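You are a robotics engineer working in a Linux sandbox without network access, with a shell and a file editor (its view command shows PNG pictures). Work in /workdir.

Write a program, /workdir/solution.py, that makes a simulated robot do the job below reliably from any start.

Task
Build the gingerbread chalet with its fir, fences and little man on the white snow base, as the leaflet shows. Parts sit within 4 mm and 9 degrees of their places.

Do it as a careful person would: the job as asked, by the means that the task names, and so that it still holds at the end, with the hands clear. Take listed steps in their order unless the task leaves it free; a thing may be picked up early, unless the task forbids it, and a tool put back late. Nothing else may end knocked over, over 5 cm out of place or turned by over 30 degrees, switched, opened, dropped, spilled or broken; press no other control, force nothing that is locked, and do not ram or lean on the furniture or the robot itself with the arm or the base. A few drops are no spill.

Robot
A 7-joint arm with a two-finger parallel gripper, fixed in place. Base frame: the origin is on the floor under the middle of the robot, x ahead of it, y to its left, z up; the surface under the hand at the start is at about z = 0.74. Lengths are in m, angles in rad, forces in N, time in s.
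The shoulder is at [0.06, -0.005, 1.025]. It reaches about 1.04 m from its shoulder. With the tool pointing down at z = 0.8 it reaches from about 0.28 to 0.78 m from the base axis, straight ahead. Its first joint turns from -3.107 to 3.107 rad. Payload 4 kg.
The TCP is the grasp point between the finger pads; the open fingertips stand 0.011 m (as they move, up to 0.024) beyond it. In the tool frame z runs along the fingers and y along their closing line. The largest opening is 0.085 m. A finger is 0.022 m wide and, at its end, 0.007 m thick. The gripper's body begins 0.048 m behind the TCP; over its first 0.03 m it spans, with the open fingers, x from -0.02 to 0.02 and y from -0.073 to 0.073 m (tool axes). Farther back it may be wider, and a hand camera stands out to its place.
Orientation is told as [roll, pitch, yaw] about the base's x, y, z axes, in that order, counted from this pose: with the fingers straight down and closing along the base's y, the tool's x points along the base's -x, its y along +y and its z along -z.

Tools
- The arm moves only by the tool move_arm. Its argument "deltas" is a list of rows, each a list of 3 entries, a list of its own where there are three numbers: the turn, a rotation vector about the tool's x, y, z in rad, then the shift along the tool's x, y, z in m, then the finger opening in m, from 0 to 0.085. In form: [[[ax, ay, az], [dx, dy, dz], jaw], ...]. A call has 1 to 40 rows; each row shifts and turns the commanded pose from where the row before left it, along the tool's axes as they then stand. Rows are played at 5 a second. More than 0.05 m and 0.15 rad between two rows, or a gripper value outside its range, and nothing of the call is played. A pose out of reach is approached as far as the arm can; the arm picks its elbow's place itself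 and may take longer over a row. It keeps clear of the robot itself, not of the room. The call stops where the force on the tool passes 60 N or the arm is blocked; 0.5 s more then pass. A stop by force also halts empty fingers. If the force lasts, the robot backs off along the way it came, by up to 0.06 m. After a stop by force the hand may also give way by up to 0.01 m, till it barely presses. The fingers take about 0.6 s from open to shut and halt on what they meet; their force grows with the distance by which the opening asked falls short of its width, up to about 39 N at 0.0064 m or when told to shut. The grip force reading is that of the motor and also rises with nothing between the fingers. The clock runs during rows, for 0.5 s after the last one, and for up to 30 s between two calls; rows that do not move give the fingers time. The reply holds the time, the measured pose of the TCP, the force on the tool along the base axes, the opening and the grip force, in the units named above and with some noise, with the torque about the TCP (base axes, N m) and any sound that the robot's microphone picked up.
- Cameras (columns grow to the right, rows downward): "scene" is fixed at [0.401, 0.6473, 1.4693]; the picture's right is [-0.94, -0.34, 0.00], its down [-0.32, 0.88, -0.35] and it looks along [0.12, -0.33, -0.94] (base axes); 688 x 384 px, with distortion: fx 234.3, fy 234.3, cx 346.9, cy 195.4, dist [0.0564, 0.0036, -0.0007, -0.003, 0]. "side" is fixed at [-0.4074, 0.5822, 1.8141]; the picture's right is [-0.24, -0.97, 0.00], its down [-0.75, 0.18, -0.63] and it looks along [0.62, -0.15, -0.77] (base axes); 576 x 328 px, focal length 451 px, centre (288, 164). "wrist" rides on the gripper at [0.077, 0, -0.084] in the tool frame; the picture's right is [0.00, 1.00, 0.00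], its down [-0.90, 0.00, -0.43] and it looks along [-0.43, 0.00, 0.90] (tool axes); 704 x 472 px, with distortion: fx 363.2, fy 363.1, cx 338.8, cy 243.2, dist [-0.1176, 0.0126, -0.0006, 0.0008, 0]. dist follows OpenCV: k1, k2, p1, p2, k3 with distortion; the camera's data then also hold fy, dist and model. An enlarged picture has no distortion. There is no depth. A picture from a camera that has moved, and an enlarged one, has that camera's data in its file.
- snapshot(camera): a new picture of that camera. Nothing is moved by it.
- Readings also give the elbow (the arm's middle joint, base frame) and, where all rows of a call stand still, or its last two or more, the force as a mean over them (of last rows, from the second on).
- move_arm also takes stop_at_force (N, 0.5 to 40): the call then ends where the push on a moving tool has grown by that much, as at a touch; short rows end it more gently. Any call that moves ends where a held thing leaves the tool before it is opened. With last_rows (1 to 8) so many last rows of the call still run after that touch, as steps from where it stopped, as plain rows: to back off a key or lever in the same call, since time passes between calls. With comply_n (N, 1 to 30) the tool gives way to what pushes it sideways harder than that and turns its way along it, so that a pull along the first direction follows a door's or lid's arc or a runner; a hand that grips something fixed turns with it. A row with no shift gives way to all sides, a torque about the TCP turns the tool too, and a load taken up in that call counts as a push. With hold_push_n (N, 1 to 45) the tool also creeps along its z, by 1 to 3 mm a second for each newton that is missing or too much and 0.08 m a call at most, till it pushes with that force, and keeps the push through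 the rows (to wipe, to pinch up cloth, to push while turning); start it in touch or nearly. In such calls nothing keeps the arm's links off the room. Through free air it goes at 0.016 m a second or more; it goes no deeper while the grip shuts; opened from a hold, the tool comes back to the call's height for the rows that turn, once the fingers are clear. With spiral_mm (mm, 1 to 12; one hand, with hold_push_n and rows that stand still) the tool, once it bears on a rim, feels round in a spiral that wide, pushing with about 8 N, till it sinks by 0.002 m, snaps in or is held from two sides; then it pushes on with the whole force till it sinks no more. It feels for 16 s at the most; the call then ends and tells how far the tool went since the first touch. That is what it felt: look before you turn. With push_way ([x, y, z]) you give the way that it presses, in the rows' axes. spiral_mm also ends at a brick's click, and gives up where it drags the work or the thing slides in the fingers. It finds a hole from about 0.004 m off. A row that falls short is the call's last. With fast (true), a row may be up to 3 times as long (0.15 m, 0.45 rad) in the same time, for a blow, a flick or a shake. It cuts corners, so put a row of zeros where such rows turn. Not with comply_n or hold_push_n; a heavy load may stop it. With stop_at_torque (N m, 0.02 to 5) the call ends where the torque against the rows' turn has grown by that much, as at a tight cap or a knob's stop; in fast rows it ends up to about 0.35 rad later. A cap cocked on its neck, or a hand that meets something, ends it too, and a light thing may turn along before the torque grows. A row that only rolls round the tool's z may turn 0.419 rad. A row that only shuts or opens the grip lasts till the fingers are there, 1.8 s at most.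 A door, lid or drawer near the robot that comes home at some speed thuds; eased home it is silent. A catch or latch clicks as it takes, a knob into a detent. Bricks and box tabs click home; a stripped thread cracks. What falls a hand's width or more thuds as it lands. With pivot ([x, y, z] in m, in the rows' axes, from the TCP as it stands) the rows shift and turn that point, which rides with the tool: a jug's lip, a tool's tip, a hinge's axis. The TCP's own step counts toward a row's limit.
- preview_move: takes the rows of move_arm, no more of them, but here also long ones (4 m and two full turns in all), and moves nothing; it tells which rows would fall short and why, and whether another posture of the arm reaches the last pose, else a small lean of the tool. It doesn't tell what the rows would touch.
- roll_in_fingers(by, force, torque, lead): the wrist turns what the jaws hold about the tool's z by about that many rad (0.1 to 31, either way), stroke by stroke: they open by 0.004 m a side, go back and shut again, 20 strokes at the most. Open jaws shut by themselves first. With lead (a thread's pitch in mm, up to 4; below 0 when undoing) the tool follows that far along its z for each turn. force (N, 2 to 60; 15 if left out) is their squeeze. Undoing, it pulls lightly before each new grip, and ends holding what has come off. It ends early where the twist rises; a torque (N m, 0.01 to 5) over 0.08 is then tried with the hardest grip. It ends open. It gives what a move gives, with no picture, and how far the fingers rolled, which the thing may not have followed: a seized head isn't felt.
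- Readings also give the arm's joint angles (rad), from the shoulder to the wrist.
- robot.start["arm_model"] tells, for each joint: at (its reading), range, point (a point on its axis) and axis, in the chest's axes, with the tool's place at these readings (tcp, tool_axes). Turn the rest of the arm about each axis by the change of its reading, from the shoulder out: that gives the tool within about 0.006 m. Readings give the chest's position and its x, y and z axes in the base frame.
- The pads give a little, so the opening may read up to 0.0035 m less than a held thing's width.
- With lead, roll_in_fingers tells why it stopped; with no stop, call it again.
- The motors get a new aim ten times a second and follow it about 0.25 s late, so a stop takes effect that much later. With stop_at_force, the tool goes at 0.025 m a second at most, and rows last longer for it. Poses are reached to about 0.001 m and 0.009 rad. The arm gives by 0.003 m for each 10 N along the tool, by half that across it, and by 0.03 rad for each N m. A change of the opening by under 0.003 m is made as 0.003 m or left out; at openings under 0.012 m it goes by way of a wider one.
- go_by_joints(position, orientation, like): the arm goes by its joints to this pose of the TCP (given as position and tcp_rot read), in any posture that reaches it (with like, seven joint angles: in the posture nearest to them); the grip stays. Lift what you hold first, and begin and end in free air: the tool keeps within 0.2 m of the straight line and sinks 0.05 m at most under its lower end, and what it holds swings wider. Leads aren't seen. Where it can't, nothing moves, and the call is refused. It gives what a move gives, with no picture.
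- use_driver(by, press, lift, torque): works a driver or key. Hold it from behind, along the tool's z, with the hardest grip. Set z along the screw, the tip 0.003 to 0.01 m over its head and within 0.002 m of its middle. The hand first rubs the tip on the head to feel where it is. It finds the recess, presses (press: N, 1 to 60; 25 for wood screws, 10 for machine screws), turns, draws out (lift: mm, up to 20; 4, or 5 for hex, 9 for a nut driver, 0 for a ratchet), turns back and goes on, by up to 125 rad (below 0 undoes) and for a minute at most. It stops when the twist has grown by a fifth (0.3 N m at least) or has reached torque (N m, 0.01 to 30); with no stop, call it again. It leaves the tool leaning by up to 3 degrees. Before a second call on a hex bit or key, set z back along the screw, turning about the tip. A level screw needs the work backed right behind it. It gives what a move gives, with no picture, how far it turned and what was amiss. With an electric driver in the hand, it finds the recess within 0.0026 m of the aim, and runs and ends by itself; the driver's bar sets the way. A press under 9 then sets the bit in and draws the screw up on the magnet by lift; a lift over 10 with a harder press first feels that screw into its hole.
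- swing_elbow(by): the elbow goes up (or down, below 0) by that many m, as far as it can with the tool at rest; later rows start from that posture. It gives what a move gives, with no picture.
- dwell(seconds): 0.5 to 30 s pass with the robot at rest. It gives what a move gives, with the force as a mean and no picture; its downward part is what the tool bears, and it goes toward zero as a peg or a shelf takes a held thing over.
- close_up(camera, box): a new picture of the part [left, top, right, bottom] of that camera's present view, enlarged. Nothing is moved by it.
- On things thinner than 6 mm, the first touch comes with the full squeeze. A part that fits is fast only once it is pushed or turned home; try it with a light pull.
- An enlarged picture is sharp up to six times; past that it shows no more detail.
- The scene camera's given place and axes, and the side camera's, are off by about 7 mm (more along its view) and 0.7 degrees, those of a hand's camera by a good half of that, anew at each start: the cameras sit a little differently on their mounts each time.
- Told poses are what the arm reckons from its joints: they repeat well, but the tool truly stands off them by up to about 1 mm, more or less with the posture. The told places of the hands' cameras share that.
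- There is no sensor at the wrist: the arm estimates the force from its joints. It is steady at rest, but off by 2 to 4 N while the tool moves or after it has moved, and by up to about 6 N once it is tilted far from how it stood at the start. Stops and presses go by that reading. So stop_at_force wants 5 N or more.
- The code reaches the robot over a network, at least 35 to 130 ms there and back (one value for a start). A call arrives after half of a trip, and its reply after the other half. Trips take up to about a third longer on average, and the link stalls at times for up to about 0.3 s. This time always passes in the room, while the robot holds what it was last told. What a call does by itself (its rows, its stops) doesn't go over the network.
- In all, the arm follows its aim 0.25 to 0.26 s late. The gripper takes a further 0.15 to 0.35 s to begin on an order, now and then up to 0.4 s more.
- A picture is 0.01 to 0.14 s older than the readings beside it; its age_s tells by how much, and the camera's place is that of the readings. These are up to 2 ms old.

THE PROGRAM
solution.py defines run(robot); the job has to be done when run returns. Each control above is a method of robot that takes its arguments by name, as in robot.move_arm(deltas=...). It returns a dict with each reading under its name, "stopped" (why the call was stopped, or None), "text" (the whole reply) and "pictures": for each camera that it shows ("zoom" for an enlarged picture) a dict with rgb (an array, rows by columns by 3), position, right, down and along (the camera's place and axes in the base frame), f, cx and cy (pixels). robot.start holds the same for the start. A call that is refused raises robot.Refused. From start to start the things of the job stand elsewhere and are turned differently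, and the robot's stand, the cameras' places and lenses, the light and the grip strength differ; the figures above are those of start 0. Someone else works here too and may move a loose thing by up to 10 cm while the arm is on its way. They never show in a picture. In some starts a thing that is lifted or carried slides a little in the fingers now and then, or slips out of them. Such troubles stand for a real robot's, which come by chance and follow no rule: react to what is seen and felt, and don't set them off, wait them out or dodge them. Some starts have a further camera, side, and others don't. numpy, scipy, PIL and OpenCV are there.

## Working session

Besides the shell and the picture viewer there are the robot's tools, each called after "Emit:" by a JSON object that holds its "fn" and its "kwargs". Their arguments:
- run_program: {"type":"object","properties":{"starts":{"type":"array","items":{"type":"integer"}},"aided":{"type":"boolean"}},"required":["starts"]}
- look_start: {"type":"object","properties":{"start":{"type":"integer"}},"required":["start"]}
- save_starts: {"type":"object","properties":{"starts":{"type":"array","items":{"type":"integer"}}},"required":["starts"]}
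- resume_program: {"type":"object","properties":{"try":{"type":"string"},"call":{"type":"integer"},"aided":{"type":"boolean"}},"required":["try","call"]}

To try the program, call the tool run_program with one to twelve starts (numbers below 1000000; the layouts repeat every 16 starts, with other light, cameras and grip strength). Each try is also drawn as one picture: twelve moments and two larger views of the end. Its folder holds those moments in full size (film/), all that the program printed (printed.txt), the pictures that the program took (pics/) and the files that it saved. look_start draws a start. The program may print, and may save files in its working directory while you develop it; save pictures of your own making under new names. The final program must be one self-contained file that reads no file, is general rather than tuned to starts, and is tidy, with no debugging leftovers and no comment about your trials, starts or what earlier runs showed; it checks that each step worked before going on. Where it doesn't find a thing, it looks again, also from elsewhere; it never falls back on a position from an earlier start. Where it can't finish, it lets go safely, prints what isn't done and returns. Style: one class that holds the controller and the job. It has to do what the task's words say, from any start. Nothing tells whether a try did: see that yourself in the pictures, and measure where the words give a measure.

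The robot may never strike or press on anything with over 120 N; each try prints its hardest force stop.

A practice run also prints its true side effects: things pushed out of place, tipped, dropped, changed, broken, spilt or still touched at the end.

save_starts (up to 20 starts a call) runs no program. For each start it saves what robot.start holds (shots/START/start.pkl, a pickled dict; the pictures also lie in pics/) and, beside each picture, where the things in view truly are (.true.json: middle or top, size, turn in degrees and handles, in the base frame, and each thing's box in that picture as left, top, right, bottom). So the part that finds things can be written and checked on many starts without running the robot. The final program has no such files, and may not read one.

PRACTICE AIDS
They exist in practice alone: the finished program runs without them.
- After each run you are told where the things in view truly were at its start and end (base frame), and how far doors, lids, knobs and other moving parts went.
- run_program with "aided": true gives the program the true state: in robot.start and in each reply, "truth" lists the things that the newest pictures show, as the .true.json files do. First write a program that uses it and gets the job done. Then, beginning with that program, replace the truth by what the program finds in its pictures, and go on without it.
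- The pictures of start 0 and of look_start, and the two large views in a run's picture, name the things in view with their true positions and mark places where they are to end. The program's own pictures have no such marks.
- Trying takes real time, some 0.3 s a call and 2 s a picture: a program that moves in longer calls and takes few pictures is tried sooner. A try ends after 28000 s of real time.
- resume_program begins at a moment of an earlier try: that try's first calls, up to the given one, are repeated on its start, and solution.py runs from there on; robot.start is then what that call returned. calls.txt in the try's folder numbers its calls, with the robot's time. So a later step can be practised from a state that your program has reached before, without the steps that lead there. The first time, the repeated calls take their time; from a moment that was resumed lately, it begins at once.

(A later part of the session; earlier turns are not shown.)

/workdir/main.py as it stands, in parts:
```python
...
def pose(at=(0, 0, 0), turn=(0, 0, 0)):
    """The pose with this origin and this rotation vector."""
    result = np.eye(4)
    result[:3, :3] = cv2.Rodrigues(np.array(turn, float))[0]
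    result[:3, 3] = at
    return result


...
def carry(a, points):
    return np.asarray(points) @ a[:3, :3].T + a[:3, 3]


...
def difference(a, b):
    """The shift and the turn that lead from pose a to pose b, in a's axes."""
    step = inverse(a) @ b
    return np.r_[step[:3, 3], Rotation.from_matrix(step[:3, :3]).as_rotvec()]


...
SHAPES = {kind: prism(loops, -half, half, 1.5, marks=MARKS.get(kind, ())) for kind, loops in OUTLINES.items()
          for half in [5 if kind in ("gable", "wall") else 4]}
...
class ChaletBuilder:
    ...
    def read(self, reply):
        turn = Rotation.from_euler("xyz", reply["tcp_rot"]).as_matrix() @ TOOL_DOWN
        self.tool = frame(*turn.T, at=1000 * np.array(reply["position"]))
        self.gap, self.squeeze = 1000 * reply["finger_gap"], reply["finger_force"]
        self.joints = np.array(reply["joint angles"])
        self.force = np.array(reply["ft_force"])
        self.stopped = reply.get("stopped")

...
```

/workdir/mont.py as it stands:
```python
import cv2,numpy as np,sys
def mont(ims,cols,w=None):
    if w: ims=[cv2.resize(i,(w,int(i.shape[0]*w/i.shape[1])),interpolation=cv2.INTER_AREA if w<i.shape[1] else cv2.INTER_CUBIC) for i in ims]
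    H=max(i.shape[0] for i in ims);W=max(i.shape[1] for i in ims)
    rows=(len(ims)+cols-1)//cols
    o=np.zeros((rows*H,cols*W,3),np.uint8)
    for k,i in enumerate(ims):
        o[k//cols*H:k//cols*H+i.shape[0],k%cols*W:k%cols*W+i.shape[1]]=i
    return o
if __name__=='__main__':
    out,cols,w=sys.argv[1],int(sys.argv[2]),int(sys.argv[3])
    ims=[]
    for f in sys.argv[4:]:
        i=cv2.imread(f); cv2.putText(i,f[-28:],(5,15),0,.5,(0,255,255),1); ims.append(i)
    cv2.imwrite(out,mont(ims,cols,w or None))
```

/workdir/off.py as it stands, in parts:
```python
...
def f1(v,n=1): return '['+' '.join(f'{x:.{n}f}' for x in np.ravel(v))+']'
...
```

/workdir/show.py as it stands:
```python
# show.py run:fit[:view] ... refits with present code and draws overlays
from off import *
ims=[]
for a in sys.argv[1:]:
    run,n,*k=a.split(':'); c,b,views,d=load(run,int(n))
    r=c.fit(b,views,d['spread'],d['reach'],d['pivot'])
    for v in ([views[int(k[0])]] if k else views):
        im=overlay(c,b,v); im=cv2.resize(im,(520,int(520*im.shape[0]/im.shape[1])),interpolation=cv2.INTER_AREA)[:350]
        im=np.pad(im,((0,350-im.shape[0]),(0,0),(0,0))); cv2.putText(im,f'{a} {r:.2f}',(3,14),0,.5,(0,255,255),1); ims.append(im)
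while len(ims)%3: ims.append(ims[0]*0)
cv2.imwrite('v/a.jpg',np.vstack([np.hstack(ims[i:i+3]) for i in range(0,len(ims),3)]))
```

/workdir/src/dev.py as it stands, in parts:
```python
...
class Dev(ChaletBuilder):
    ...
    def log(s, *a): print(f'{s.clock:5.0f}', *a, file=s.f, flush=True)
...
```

View /workdir/runs/030_start16/film.png

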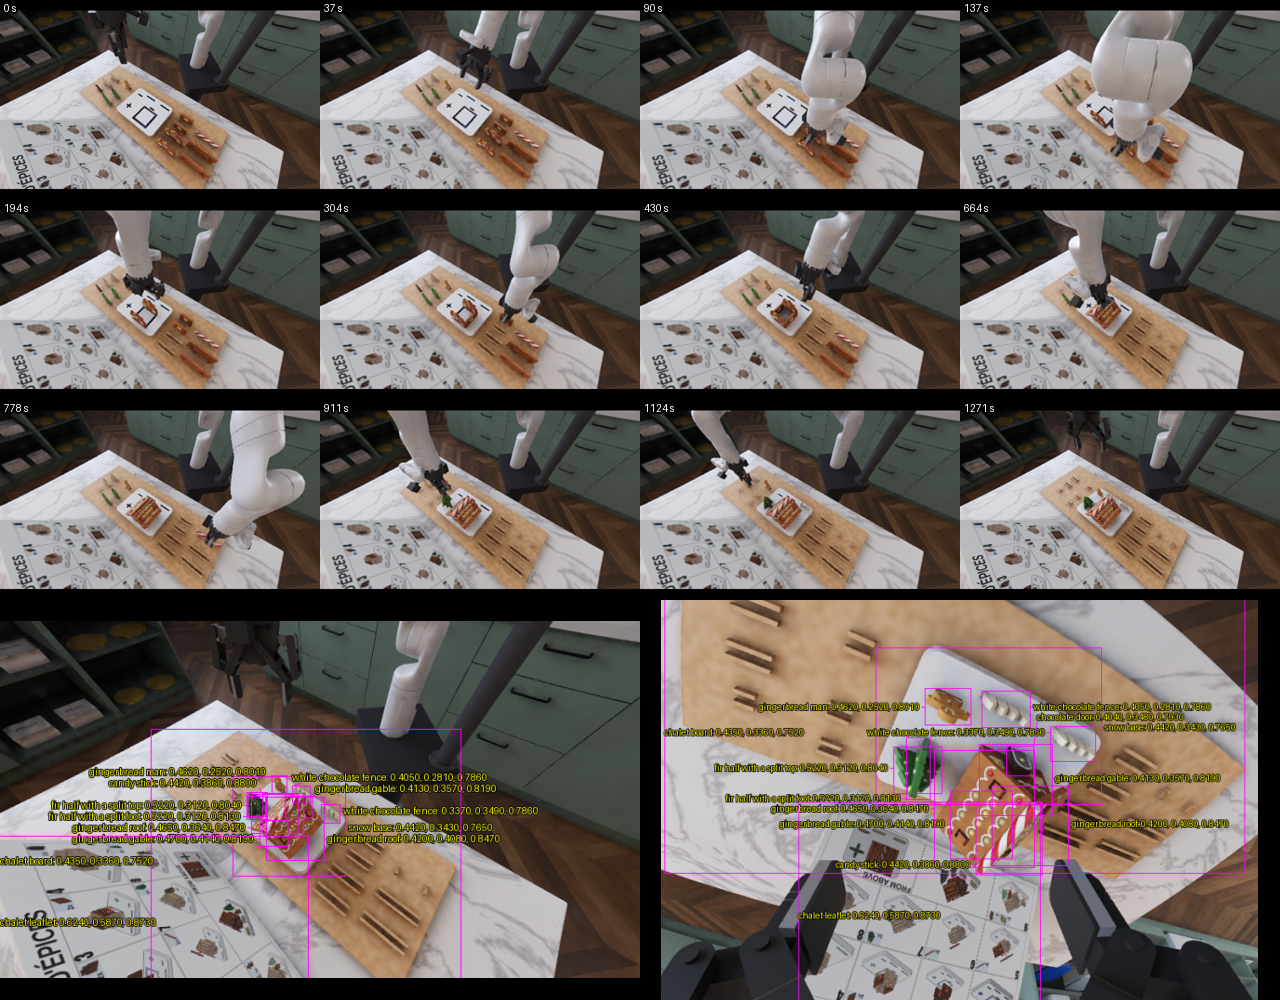

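```bash
cd /workdir; sed -n '290,345p' runs/030_start16/log.txt | cut -c1-150; grep -n "PICK c\|BRING\|FIND" runs/030_start16/log.txt | sed -n '24,40p' | cut -c1-140
```

```text
  634 fit113 L[62] candy 0.77/72 [-0.66 -0.15 0.26][0 5 -0]
  634   filled 0.97
  638  settle 0 [-0.4 -0.1 -0.5] [-2 -4 2] F [1.7 0.7 3.7]
  648  grasp True 12.7/0.4 12.7/2.6 12.7/2.0 12.7/2.1 12.7/2.2 12.7/2.4 12.7/2.9 12.7/2.3 12.7/2.7
  650 PICK -> True
  650 PUT c432 candy True
  657 fit114 L[63] candy* 0.84/53 [0.07 -0.00 0.00][0 2 0]
  657 fit115 L[63] candy* 0.84/53 [0.00 -0.15 -0.02][3 0 0]
  657  watch [0.07 -0.15 -0.02][3 2 0] F [1.5 -1.2 2.8] 12.7/2.6
  657 fit116 L[63] base 0.96/450 [-0.65 -1.38 -0.15][-0 -0 -2]
  659 fit117 L[64] candy* 0.91/53 [0.03 0.00 0.00][-0 -0 0]
  659 fit118 L[64] candy* 0.77/53 [-0.00 0.15 -0.01][-1 -0 0]
  659  watch [0.03 0.15 -0.01][-1 -0 0] F [0.7 0.0 2.8] 12.7/2.4
  659 fit119 L[64] base 0.96/439 [0.39 0.15 -0.04][-0 -0 0]
  660 fit120 L[65] candy* 0.93/53 [-0.02 -0.00 -0.00][0 1 -0]
  660 fit121 L[65] candy* 0.80/53 [0.00 1.20 -0.02][-13 0 -0]
  660  watch [-0.02 1.20 -0.02][-13 1 -0] F [0.6 0.7 2.1] 12.7/2.1
  660  went_in False [0.37 5.00 0.06][-14 3 2]
  662 PUT -> False
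  662 PUT c442 candy True
  663 fit122 L[66] candy* 0.79/53 [0.01 0.00 0.00][0 -0 0]
  663 fit123 L[66] candy* 0.48/53 [-0.00 -0.07 0.01][1 -0 -0]
  663 fit124 L[66] candy* 0.70/54 [0.00 -1.52 0.13][16 0 0]
  663  watch [0.01 -1.52 0.13][16 -0 0] F [0.3 1.3 0.2] 12.7/2.8
  663 fit125 L[66] base 0.97/439 [0.14 0.23 0.03][-0 -0 -0]
  664 fit126 L[67] candy* 0.88/53 [-0.03 -0.00 0.00][-0 -1 -0]
  664 fit127 L[67] candy* 0.71/53 [-0.00 0.36 0.00][-4 -0 -0]
  664  watch [-0.03 0.36 0.00][-4 -1 -0] F [-0.2 0.2 2.5] 12.7/2.0
  664 fit128 L[67] base 0.95/436 [-0.36 0.03 0.15][0 -0 0]
  666 fit129 L[68] candy* 0.95/53 [0.02 0.00 -0.00][-0 0 0]
  666 fit130 L[68] candy* 0.73/53 [0.00 1.22 -0.02][-13 0 0]
  666  watch [0.02 1.22 -0.02][-13 0 0] F [-0.4 0.2 3.0] 12.7/2.5
  666  went_in False [0.04 4.80 -0.45][-12 2 2]
  667 PUT -> False
  667 PUT c449 candy False
  679 fit131 L[69] candy* 0.81/53 [-0.03 0.00 0.00][-0 -1 0]
  679 fit132 L[69] candy* 0.34/53 [-0.00 -0.02 -0.01][1 -0 0]
  679 fit133 L[69] candy* 0.83/53 [0.00 -1.89 0.17][16 0 0]
  679  watch [-0.03 -1.89 0.17][16 -1 0] F [0.6 1.1 2.7] 12.7/2.0
  680 fit134 L[70] candy* 0.92/53 [0.01 0.00 -0.00][0 0 0]
  680 fit135 L[70] candy* 1.00/53 [0.00 -0.06 0.02][-0 0 0]
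  680  watch [0.01 -0.06 0.02][-0 0 0] F [0.4 0.6 2.0] 12.7/2.1
  682 fit136 L[71] candy* 0.82/54 [0.04 0.00 -0.00][0 1 0]
  682 fit137 L[71] candy* 1.00/54 [0.00 -0.04 -0.02][1 0 0]
  682  watch [0.04 -0.04 -0.02][1 1 0] F [1.2 0.4 2.3] 12.7/2.5
  682  went_in True [0.08 0.42 -0.00][3 5 0]
  682 PUT -> True
  686 fit138 L[72] candy 0.87/72 [-0.24 -0.20 -0.23][2 8 0]
  686   filled 0.99
  686 FIND c462 candy True 0.10 [-0.24 -0.20 -0.23][2 8 0]
  686 PICK c462 candy [0 22 0] [0.00 -1.00 0.00] [0.00 0.00 -1.00] cost 0.10 True real 675
  689 fit139 L[73] candy 0.77/72 [-0.02 -0.01 0.28][0 -1 -0]
  689   filled 0.96
  693  settle 1 [0.1 -0.4 0.2] [2 0 -1] F [0.5 0.2 1.6]
  696  grasp True 12.7/1.8 12.7/2.6 12.7/2.2 12.7/2.6
  698 PICK -> True
289:  621 PICK c413 candy [0 22 0] [0.00 -1.00 0.00] [0.00 0.00 -1.00] cost 0.10 True real 600
339:  686 FIND c462 candy True 0.10 [-0.24 -0.20 -0.23][2 8 0]
340:  686 PICK c462 candy [0 22 0] [0.00 -1.00 0.00] [0.00 0.00 -1.00] cost 0.10 True real 675
392:  734 FIND c502 candy True 0.10 [-0.38 -0.01 -0.02][0 1 0]
393:  734 PICK c502 candy [0 22 0] [0.00 -1.00 0.00] [0.00 0.00 -1.00] cost 0.10 True real 734
445:  785 FIND c546 candy True 0.20 [-0.02 -0.30 -0.73][-2 5 0]
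446:  785 PICK c546 candy [0 22 0] [0.00 -1.00 0.00] [0.00 0.00 -1.00] cost 0.10 True real 794
469:  819 FIND c578 candy True 0.11 [0.09 -0.21 -0.36][3 -3 -0]
470:  819 BRING c578 candy True
471:  819 PICK c578 lower_fir [0 63 0] [0.00 -1.00 0.00] [1.00 0.00 -0.00] cost 0.08 True real 837
500:  863 FIND c610 lower_fir True 0.23 [0.74 0.17 0.45][4 0 1]
501:  863 BRING c610 lower_fir True
502:  863 PICK c610 upper_fir [0 106 0] [0.00 -1.00 0.00] [1.00 0.00 -0.00] cost 0.11 True real 899
556:  935 FIND c661 upper_fir True 0.21 [-0.33 -0.32 0.92][-7 7 3]
557:  935 BRING c661 upper_fir True
558:  935 PICK c661 fence [0 40 0] [0.00 -1.00 0.00] [0.00 0.00 -1.00] cost 0.30 True real 995
587: 1098 FIND c806 fence True 0.24 [0.08 -0.80 0.41][5 2 -5]
```

```bash
cd /workdir; sed -n '222,234p' runs/030_start19/log.txt | cut -c1-150; echo; sed -n '230,240p' runs/030_start20/log.txt | cut -c1-150; echo;  sed -n '458,468p' runs/030_start23/log.txt | cut -c1-150; echo; sed -n '343,348p' runs/030_start17/log.txt | cut -c1-150
```

```text
  494   filled 0.82
  494 FIND c329 roof True 0.23 [-0.79 -0.08 -0.07][2 5 3]
  494 BRING c329 roof True
  494 PICK c329 roof [10 62 0] [-0.64 -0.77 0.00] [0.77 -0.64 0.00] cost 5.20 False real 499
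  511 fit90 L[50] roof 0.48/188 [0.04 -0.00 -0.84][1 -1 -0]
  511 PICK -> False
  531 fit91 L[51] roof 0.86/207 [0.93 -0.18 -0.27][-1 -2 0]
  531   filled 0.72
  531 FIND c340 roof True 0.25 [0.93 -0.18 -0.27][-1 -2 0]
  531 PICK c340 roof [10 62 0] [-0.64 -0.77 0.00] [0.77 -0.64 0.00] cost 5.20 False real 524
  555 fit92 L[52] roof 0.59/183 [0.00 -0.00 -0.33][2 1 0]
  555   filled 1.00
  560  settle 2 [-0.5 -0.0 0.3] [-1 -2 -1] F [2.0 2.3 -1.1]

  514 FIND c368 roof True 0.74 [-1.04 -1.82 2.14][2 -3 -8]
  514 BRING c368 roof True
  514 PICK c368 roof [10 62 0] [-0.64 -0.77 0.00] [0.77 -0.64 0.00] cost 4.91 False real 535
  529 fit93 L[52] roof 0.41/184 [-0.00 0.00 -1.27][16 0 0]
  529 PICK -> False
  547 fit94 L[53] roof 0.91/221 [1.36 0.02 -0.58][-1 4 0]
  547   filled 0.75
  547 FIND c379 roof True 0.37 [1.36 0.02 -0.58][-1 4 0]
  547 PICK c379 roof [10 62 0] [-0.64 -0.77 0.00] [0.77 -0.64 0.00] cost 4.91 False real 558
  570 fit95 L[54] roof 0.43/182 [-0.00 -0.00 0.30][4 -4 -0]
  574  settle 0 [-0.2 0.2 -0.3] [-2 -3 2] F [0.5 2.2 -1.4]

  822 BRING c551 fence True
  822 PICK c551 man [0 59 0] [0.00 -1.00 0.00] [1.00 0.00 -0.00] cost 0.01 True real 861
  828 fit181 L[94] man 0.57/70 [1.19 -0.02 -0.73][12 2 0]
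  828   filled 0.49
  828 PICK -> False
  835 fit182 L[95] man 0.69/80 [0.84 -0.78 0.38][-6 6 6]
  835   filled 0.67
  835 FIND c561 man True 0.25 [0.84 -0.78 0.38][-6 6 6]
  835 PICK c561 man [0 59 0] [0.00 -1.00 0.00] [1.00 0.00 -0.00] cost 0.01 True real 872
  843 fit183 L[96] man 0.62/66 [0.07 -0.00 0.22][-0 -0 -0]
  843   filled 0.42

  773 PICK -> True
  773 PUT c503 lower_fir True
  780  mv c505 False [670.2 271.8 970.4] err [24.7 -21.9 -5.0][-57 104 -1011] F [3.6 -0.7 0.2] gap 7.9 4.9 {}
  799 fit135 L[74] lower_fir* 0.71/81 [0.00 0.00 -0.29][3 -1 0]
  799 fit136 L[74] lower_fir* 0.71/82 [0.28 -0.28 -0.00][0 -0 5]
  799  watch [0.28 -0.28 -0.29][3 -1 5] F [0.2 -0.2 0.9] 7.9/4.7
```

```bash
cd /workdir; cat > slides.py <<'E'
import re,sys,glob,numpy as np
for run in sys.argv[1:]:
    out=[]; kind=None; k=0
    for line in open(f'runs/{run}/log.txt'):
        m=re.search(r'PICK c\d+ (\w+)',line)
        if m: kind=m[1]; k=0
        m=re.search(r'watch \[(.*?)\]\[(.*?)\]',line)
        if m:
            k+=1; d=np.array(m[1].split(),float); a=np.array(m[2].split(),float)
            if (k==1 and (np.abs(d).max()>2 or np.abs(a).max()>30)): out.append(f'{kind[:3]}{k}:{d.round(1).tolist()}{a.astype(int).tolist()}'.replace(' ',''))
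    ap=[f'{m[1][:2]}{m[2]}' for m in re.finditer(r'FIND c\d+ (\w+) \w+ ([\d.]+)',open(f'runs/{run}/log.txt').read()) if float(m[2])>0.4]
    gr=[f'{m[1][0]}{m[2].count("/")}' for m in re.finditer(r'grasp (\w+) (.*)',open(f'runs/{run}/log.txt').read()) if m[2].count('/')>20 or m[1]=='False']
    print(run[-7:],*out,'| apart',*ap,'| grasp',*gr)
E
python3 slides.py $(ls runs | grep -E "^0(29|30)"); grep -A3 "PICK c661" runs/030_start16/log.txt | cut -c1-100; grep -A5 "PICK c661" runs/030_start16/log.txt | grep grasp | cut -c1-600
```

```text
start10 roo1:[-0.6,-0.3,-2.1][3,20,-3] | apart ro0.42 | grasp T22
start11 roo1:[3.1,0.4,0.4][-5,1,7] | apart | grasp T62
start12 roo1:[2.2,-0.6,-0.1][0,1,2] low1:[3.7,-1.7,0.0][-2,0,35] upp1:[3.3,-1.6,-0.1][1,0,27] | apart wa0.77 wa0.82 ro0.81 ma0.76 ma0.45 | grasp T45
start13 | apart ma0.46 | grasp
start14 roo1:[3.4,0.5,-0.1][-4,1,20] low1:[2.3,-0.6,-0.1][1,-1,13] upp1:[3.8,-2.0,-0.3][2,0,30] | apart ro0.68 ro0.46 ma0.63 | grasp
start15 | apart lo0.45 | grasp
start16 roo1:[-0.7,-0.5,-2.8][-1,45,-2] | apart ro0.41 | grasp T77 T51
start17 | apart ro0.42 | grasp
start18 | apart | grasp
start19 | apart up0.47 ma0.52 | grasp
start20 gab1:[2.1,0.3,-0.7][7,-4,3] | apart ro0.74 ro0.59 up0.43 ma0.47 | grasp
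start21 roo1:[1.9,-0.2,-4.6][-2,92,2] | apart up0.46 | grasp
start22 | apart | grasp
start23 | apart ma0.52 | grasp
  935 PICK c661 fence [0 40 0] [0.00 -1.00 0.00] [0.00 0.00 -1.00] cost 0.30 True real 995
  946 fit238 L[116] fence 0.99/96 [0.93 0.04 -0.44][10 6 0]
  946   filled 1.00
  950  settle 0 [-0.1 0.1 -0.2] [2 0 -4] F [-0.7 1.6 3.1]
 1060  grasp True 56.0/1.1 56.0/0.7 56.0/2.1 56.0/2.2 56.0/2.4 56.0/1.7 56.0/0.9 56.0/2.2 56.0/2.0 56.0/1.8 56.0/1.8 56.0/2.0 56.0/1.8 56.0/1.8 56.0/1.9 56.0/0.9 56.0/2.1 56.0/1.7 56.0/1.5 56.0/2.0 56.0/0.4 56.0/2.1 56.0/1.6 56.0/1.8 56.0/2.1 56.0/0.7 56.0/1.8 56.0/1.4 56.0/1.7 56.0/1.3 56.0/0.5 56.0/1.7 56.0/1.9 56.0/2.0 56.0/2.0 56.0/0.6 56.0/2.3 56.0/2.3 56.0/1.9 56.0/1.7 56.0/0.7 56.0/1.6 56.0/0.4 56.0/1.8 56.0/2.1 56.0/1.5 56.0/1.6 56.0/0.7 56.0/2.4 56.0/1.9 56.0/1.9 56.0/1.8 56.0/1.0 56.0/1.9 56.0/1.8 56.0/1.7 56.0/2.3 56.0/1.6 56.0/2.1 56.0/2.0 56.0/2.1 56.0/1.7 56.0/0.7 56.0/2.0 56.0/1
```

```bash
cd /workdir; export OMP_NUM_THREADS=1; grep -B3 "FIND c368" runs/030_start20/log.txt | cut -c1-100; python3 show.py 030_start20:92 030_start20:93 030_start19:90 030_start23:181 030_start16:121 030_start16:124
```

```text
  514   filled 0.80
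  514 fit92 L[50, 51] roof 0.68/414 [-1.04 -1.82 2.14][2 -3 -8]
  514   filled 0.79
  514 FIND c368 roof True 0.74 [-1.04 -1.82 2.14][2 -3 -8]
```

View /workdir/v/a.jpg

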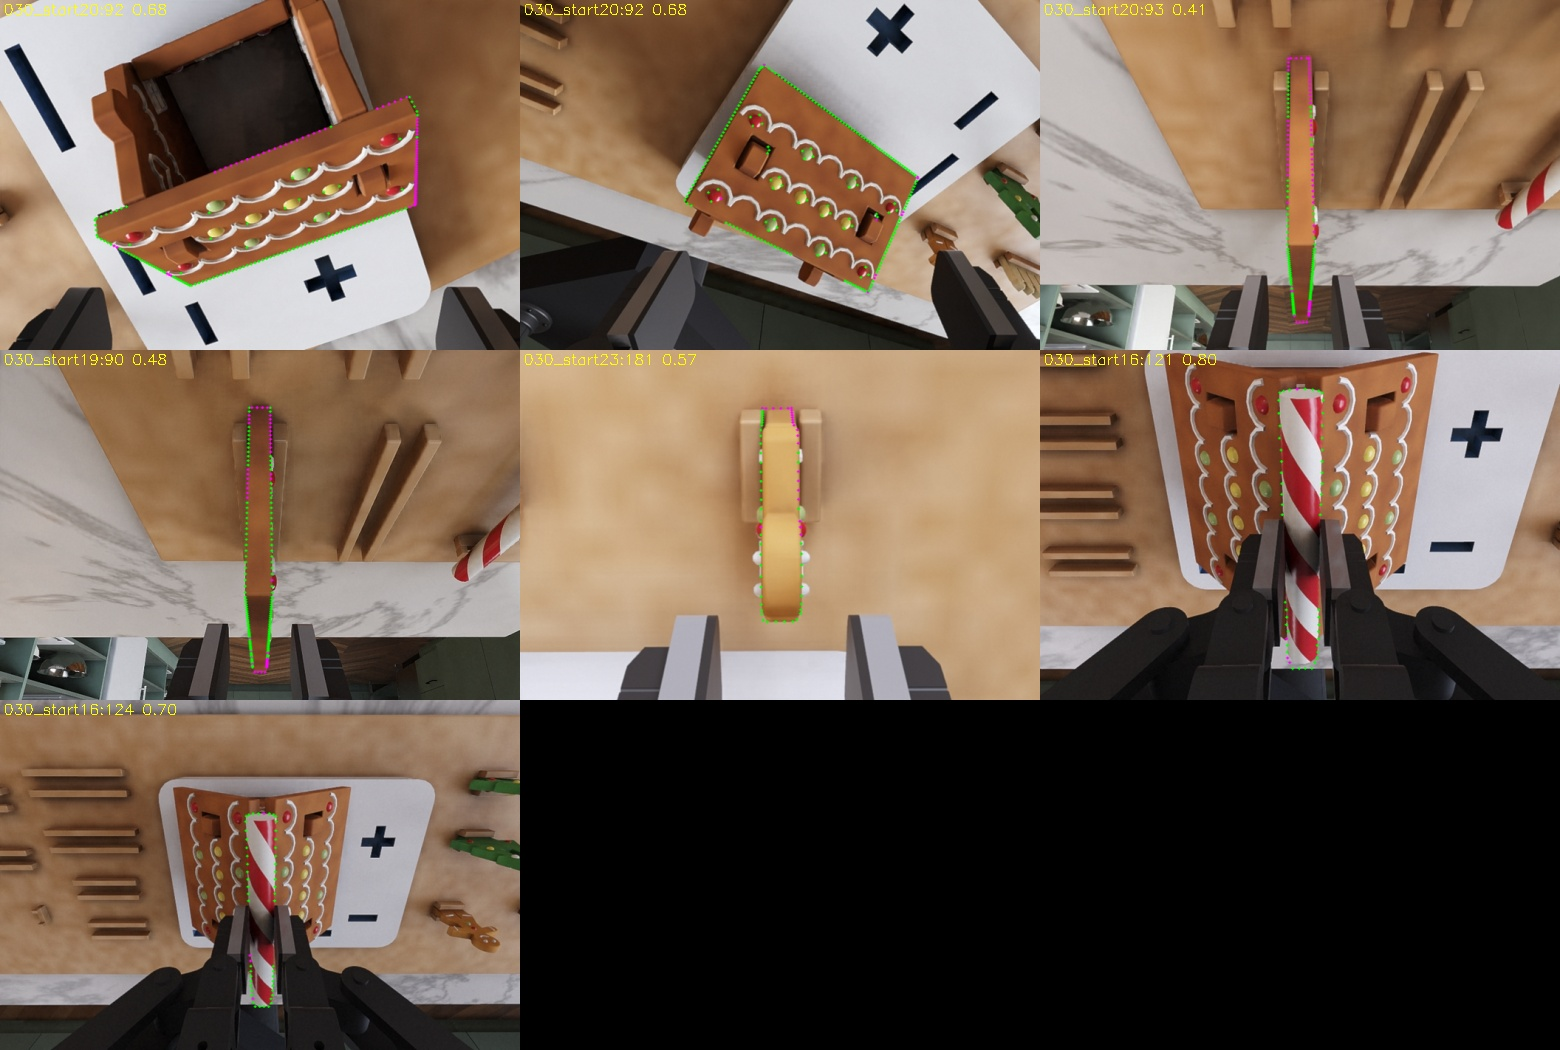

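```bash
cd /workdir; cat > t25.py <<'E'
from off import *
import re,collections
st=collections.defaultdict(list)
for run in sys.argv[1:]:
    L=open(f'runs/{run}/log.txt').read().split('\n'); goal=False
    for l in L:
        m=re.search(r'PUT c\d+ \w+ (\w+)',l)
        if m: goal=m[1]=='True'
        if 'PICK c' in l: goal=False
        m=re.search(r'FIND c\d+ (\w+) (\w+) ([\d.]+) \[(.*)\]\[(.*)\]',l)
        if m and goal:
            P=pose(np.array(m[4].split(),float),np.array(m[5].split(),float)/1000); mid=SHAPES[m[1]].middle; d=carry(P,mid)-mid
            up=np.array([0,.707,.707]) if m[1]=='roof' else np.array([0,1,0]); st[m[1]].append((d@up,np.linalg.norm(d-up*(d@up)),np.degrees(np.linalg.norm(difference(np.eye(4),P)[3:])),m[2]=='True'))
for k,v in st.items():
    v=np.array(v); print(k,len(v),'missed',int((v[:,3]==0).sum()),'up',f1(np.sort(v[:,0])[[0,1,len(v)//2,-2,-1]]),'side',f1(np.sort(v[:,1])[[len(v)//2,-3,-2,-1]]),'deg',f1(np.sort(v[:,2])[-2:]))
E
python3 t25.py $(ls runs | grep -E "^0(29|30)")
```

```text
gable 28 missed 0 up [-0.9 -0.8 0.1 0.8 1.0] side [0.7 1.1 1.2 1.4] deg [0.6 0.9]
wall 28 missed 0 up [-1.0 -0.9 -0.0 0.0 0.2] side [0.4 0.8 0.9 1.1] deg [1.6 1.7]
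door 17 missed 6 up [-0.4 -0.3 0.0 0.6 1.1] side [0.5 1.0 1.0 1.3] deg [0.9 1.8]
roof 28 missed 1 up [-1.6 -1.5 -0.5 0.3 0.3] side [0.9 1.5 2.4 2.9] deg [0.7 0.7]
candy 15 missed 2 up [-0.6 -0.6 -0.1 0.0 0.8] side [0.5 0.9 1.1 1.3] deg [0.4 0.5]
lower_fir 14 missed 0 up [-1.1 -0.5 0.2 0.6 0.6] side [1.1 1.5 1.5 1.6] deg [0.5 0.6]
upper_fir 13 missed 0 up [-0.6 -0.3 0.8 1.0 1.1] side [0.9 1.5 1.5 1.6] deg [0.7 0.9]
fence 28 missed 0 up [-1.3 -1.1 -0.2 0.3 0.5] side [0.5 1.2 1.4 1.6] deg [0.6 0.7]
man 14 missed 0 up [-2.0 -1.8 -0.7 0.4 0.9] side [1.1 1.4 1.5 1.8] deg [0.8 0.9]
```

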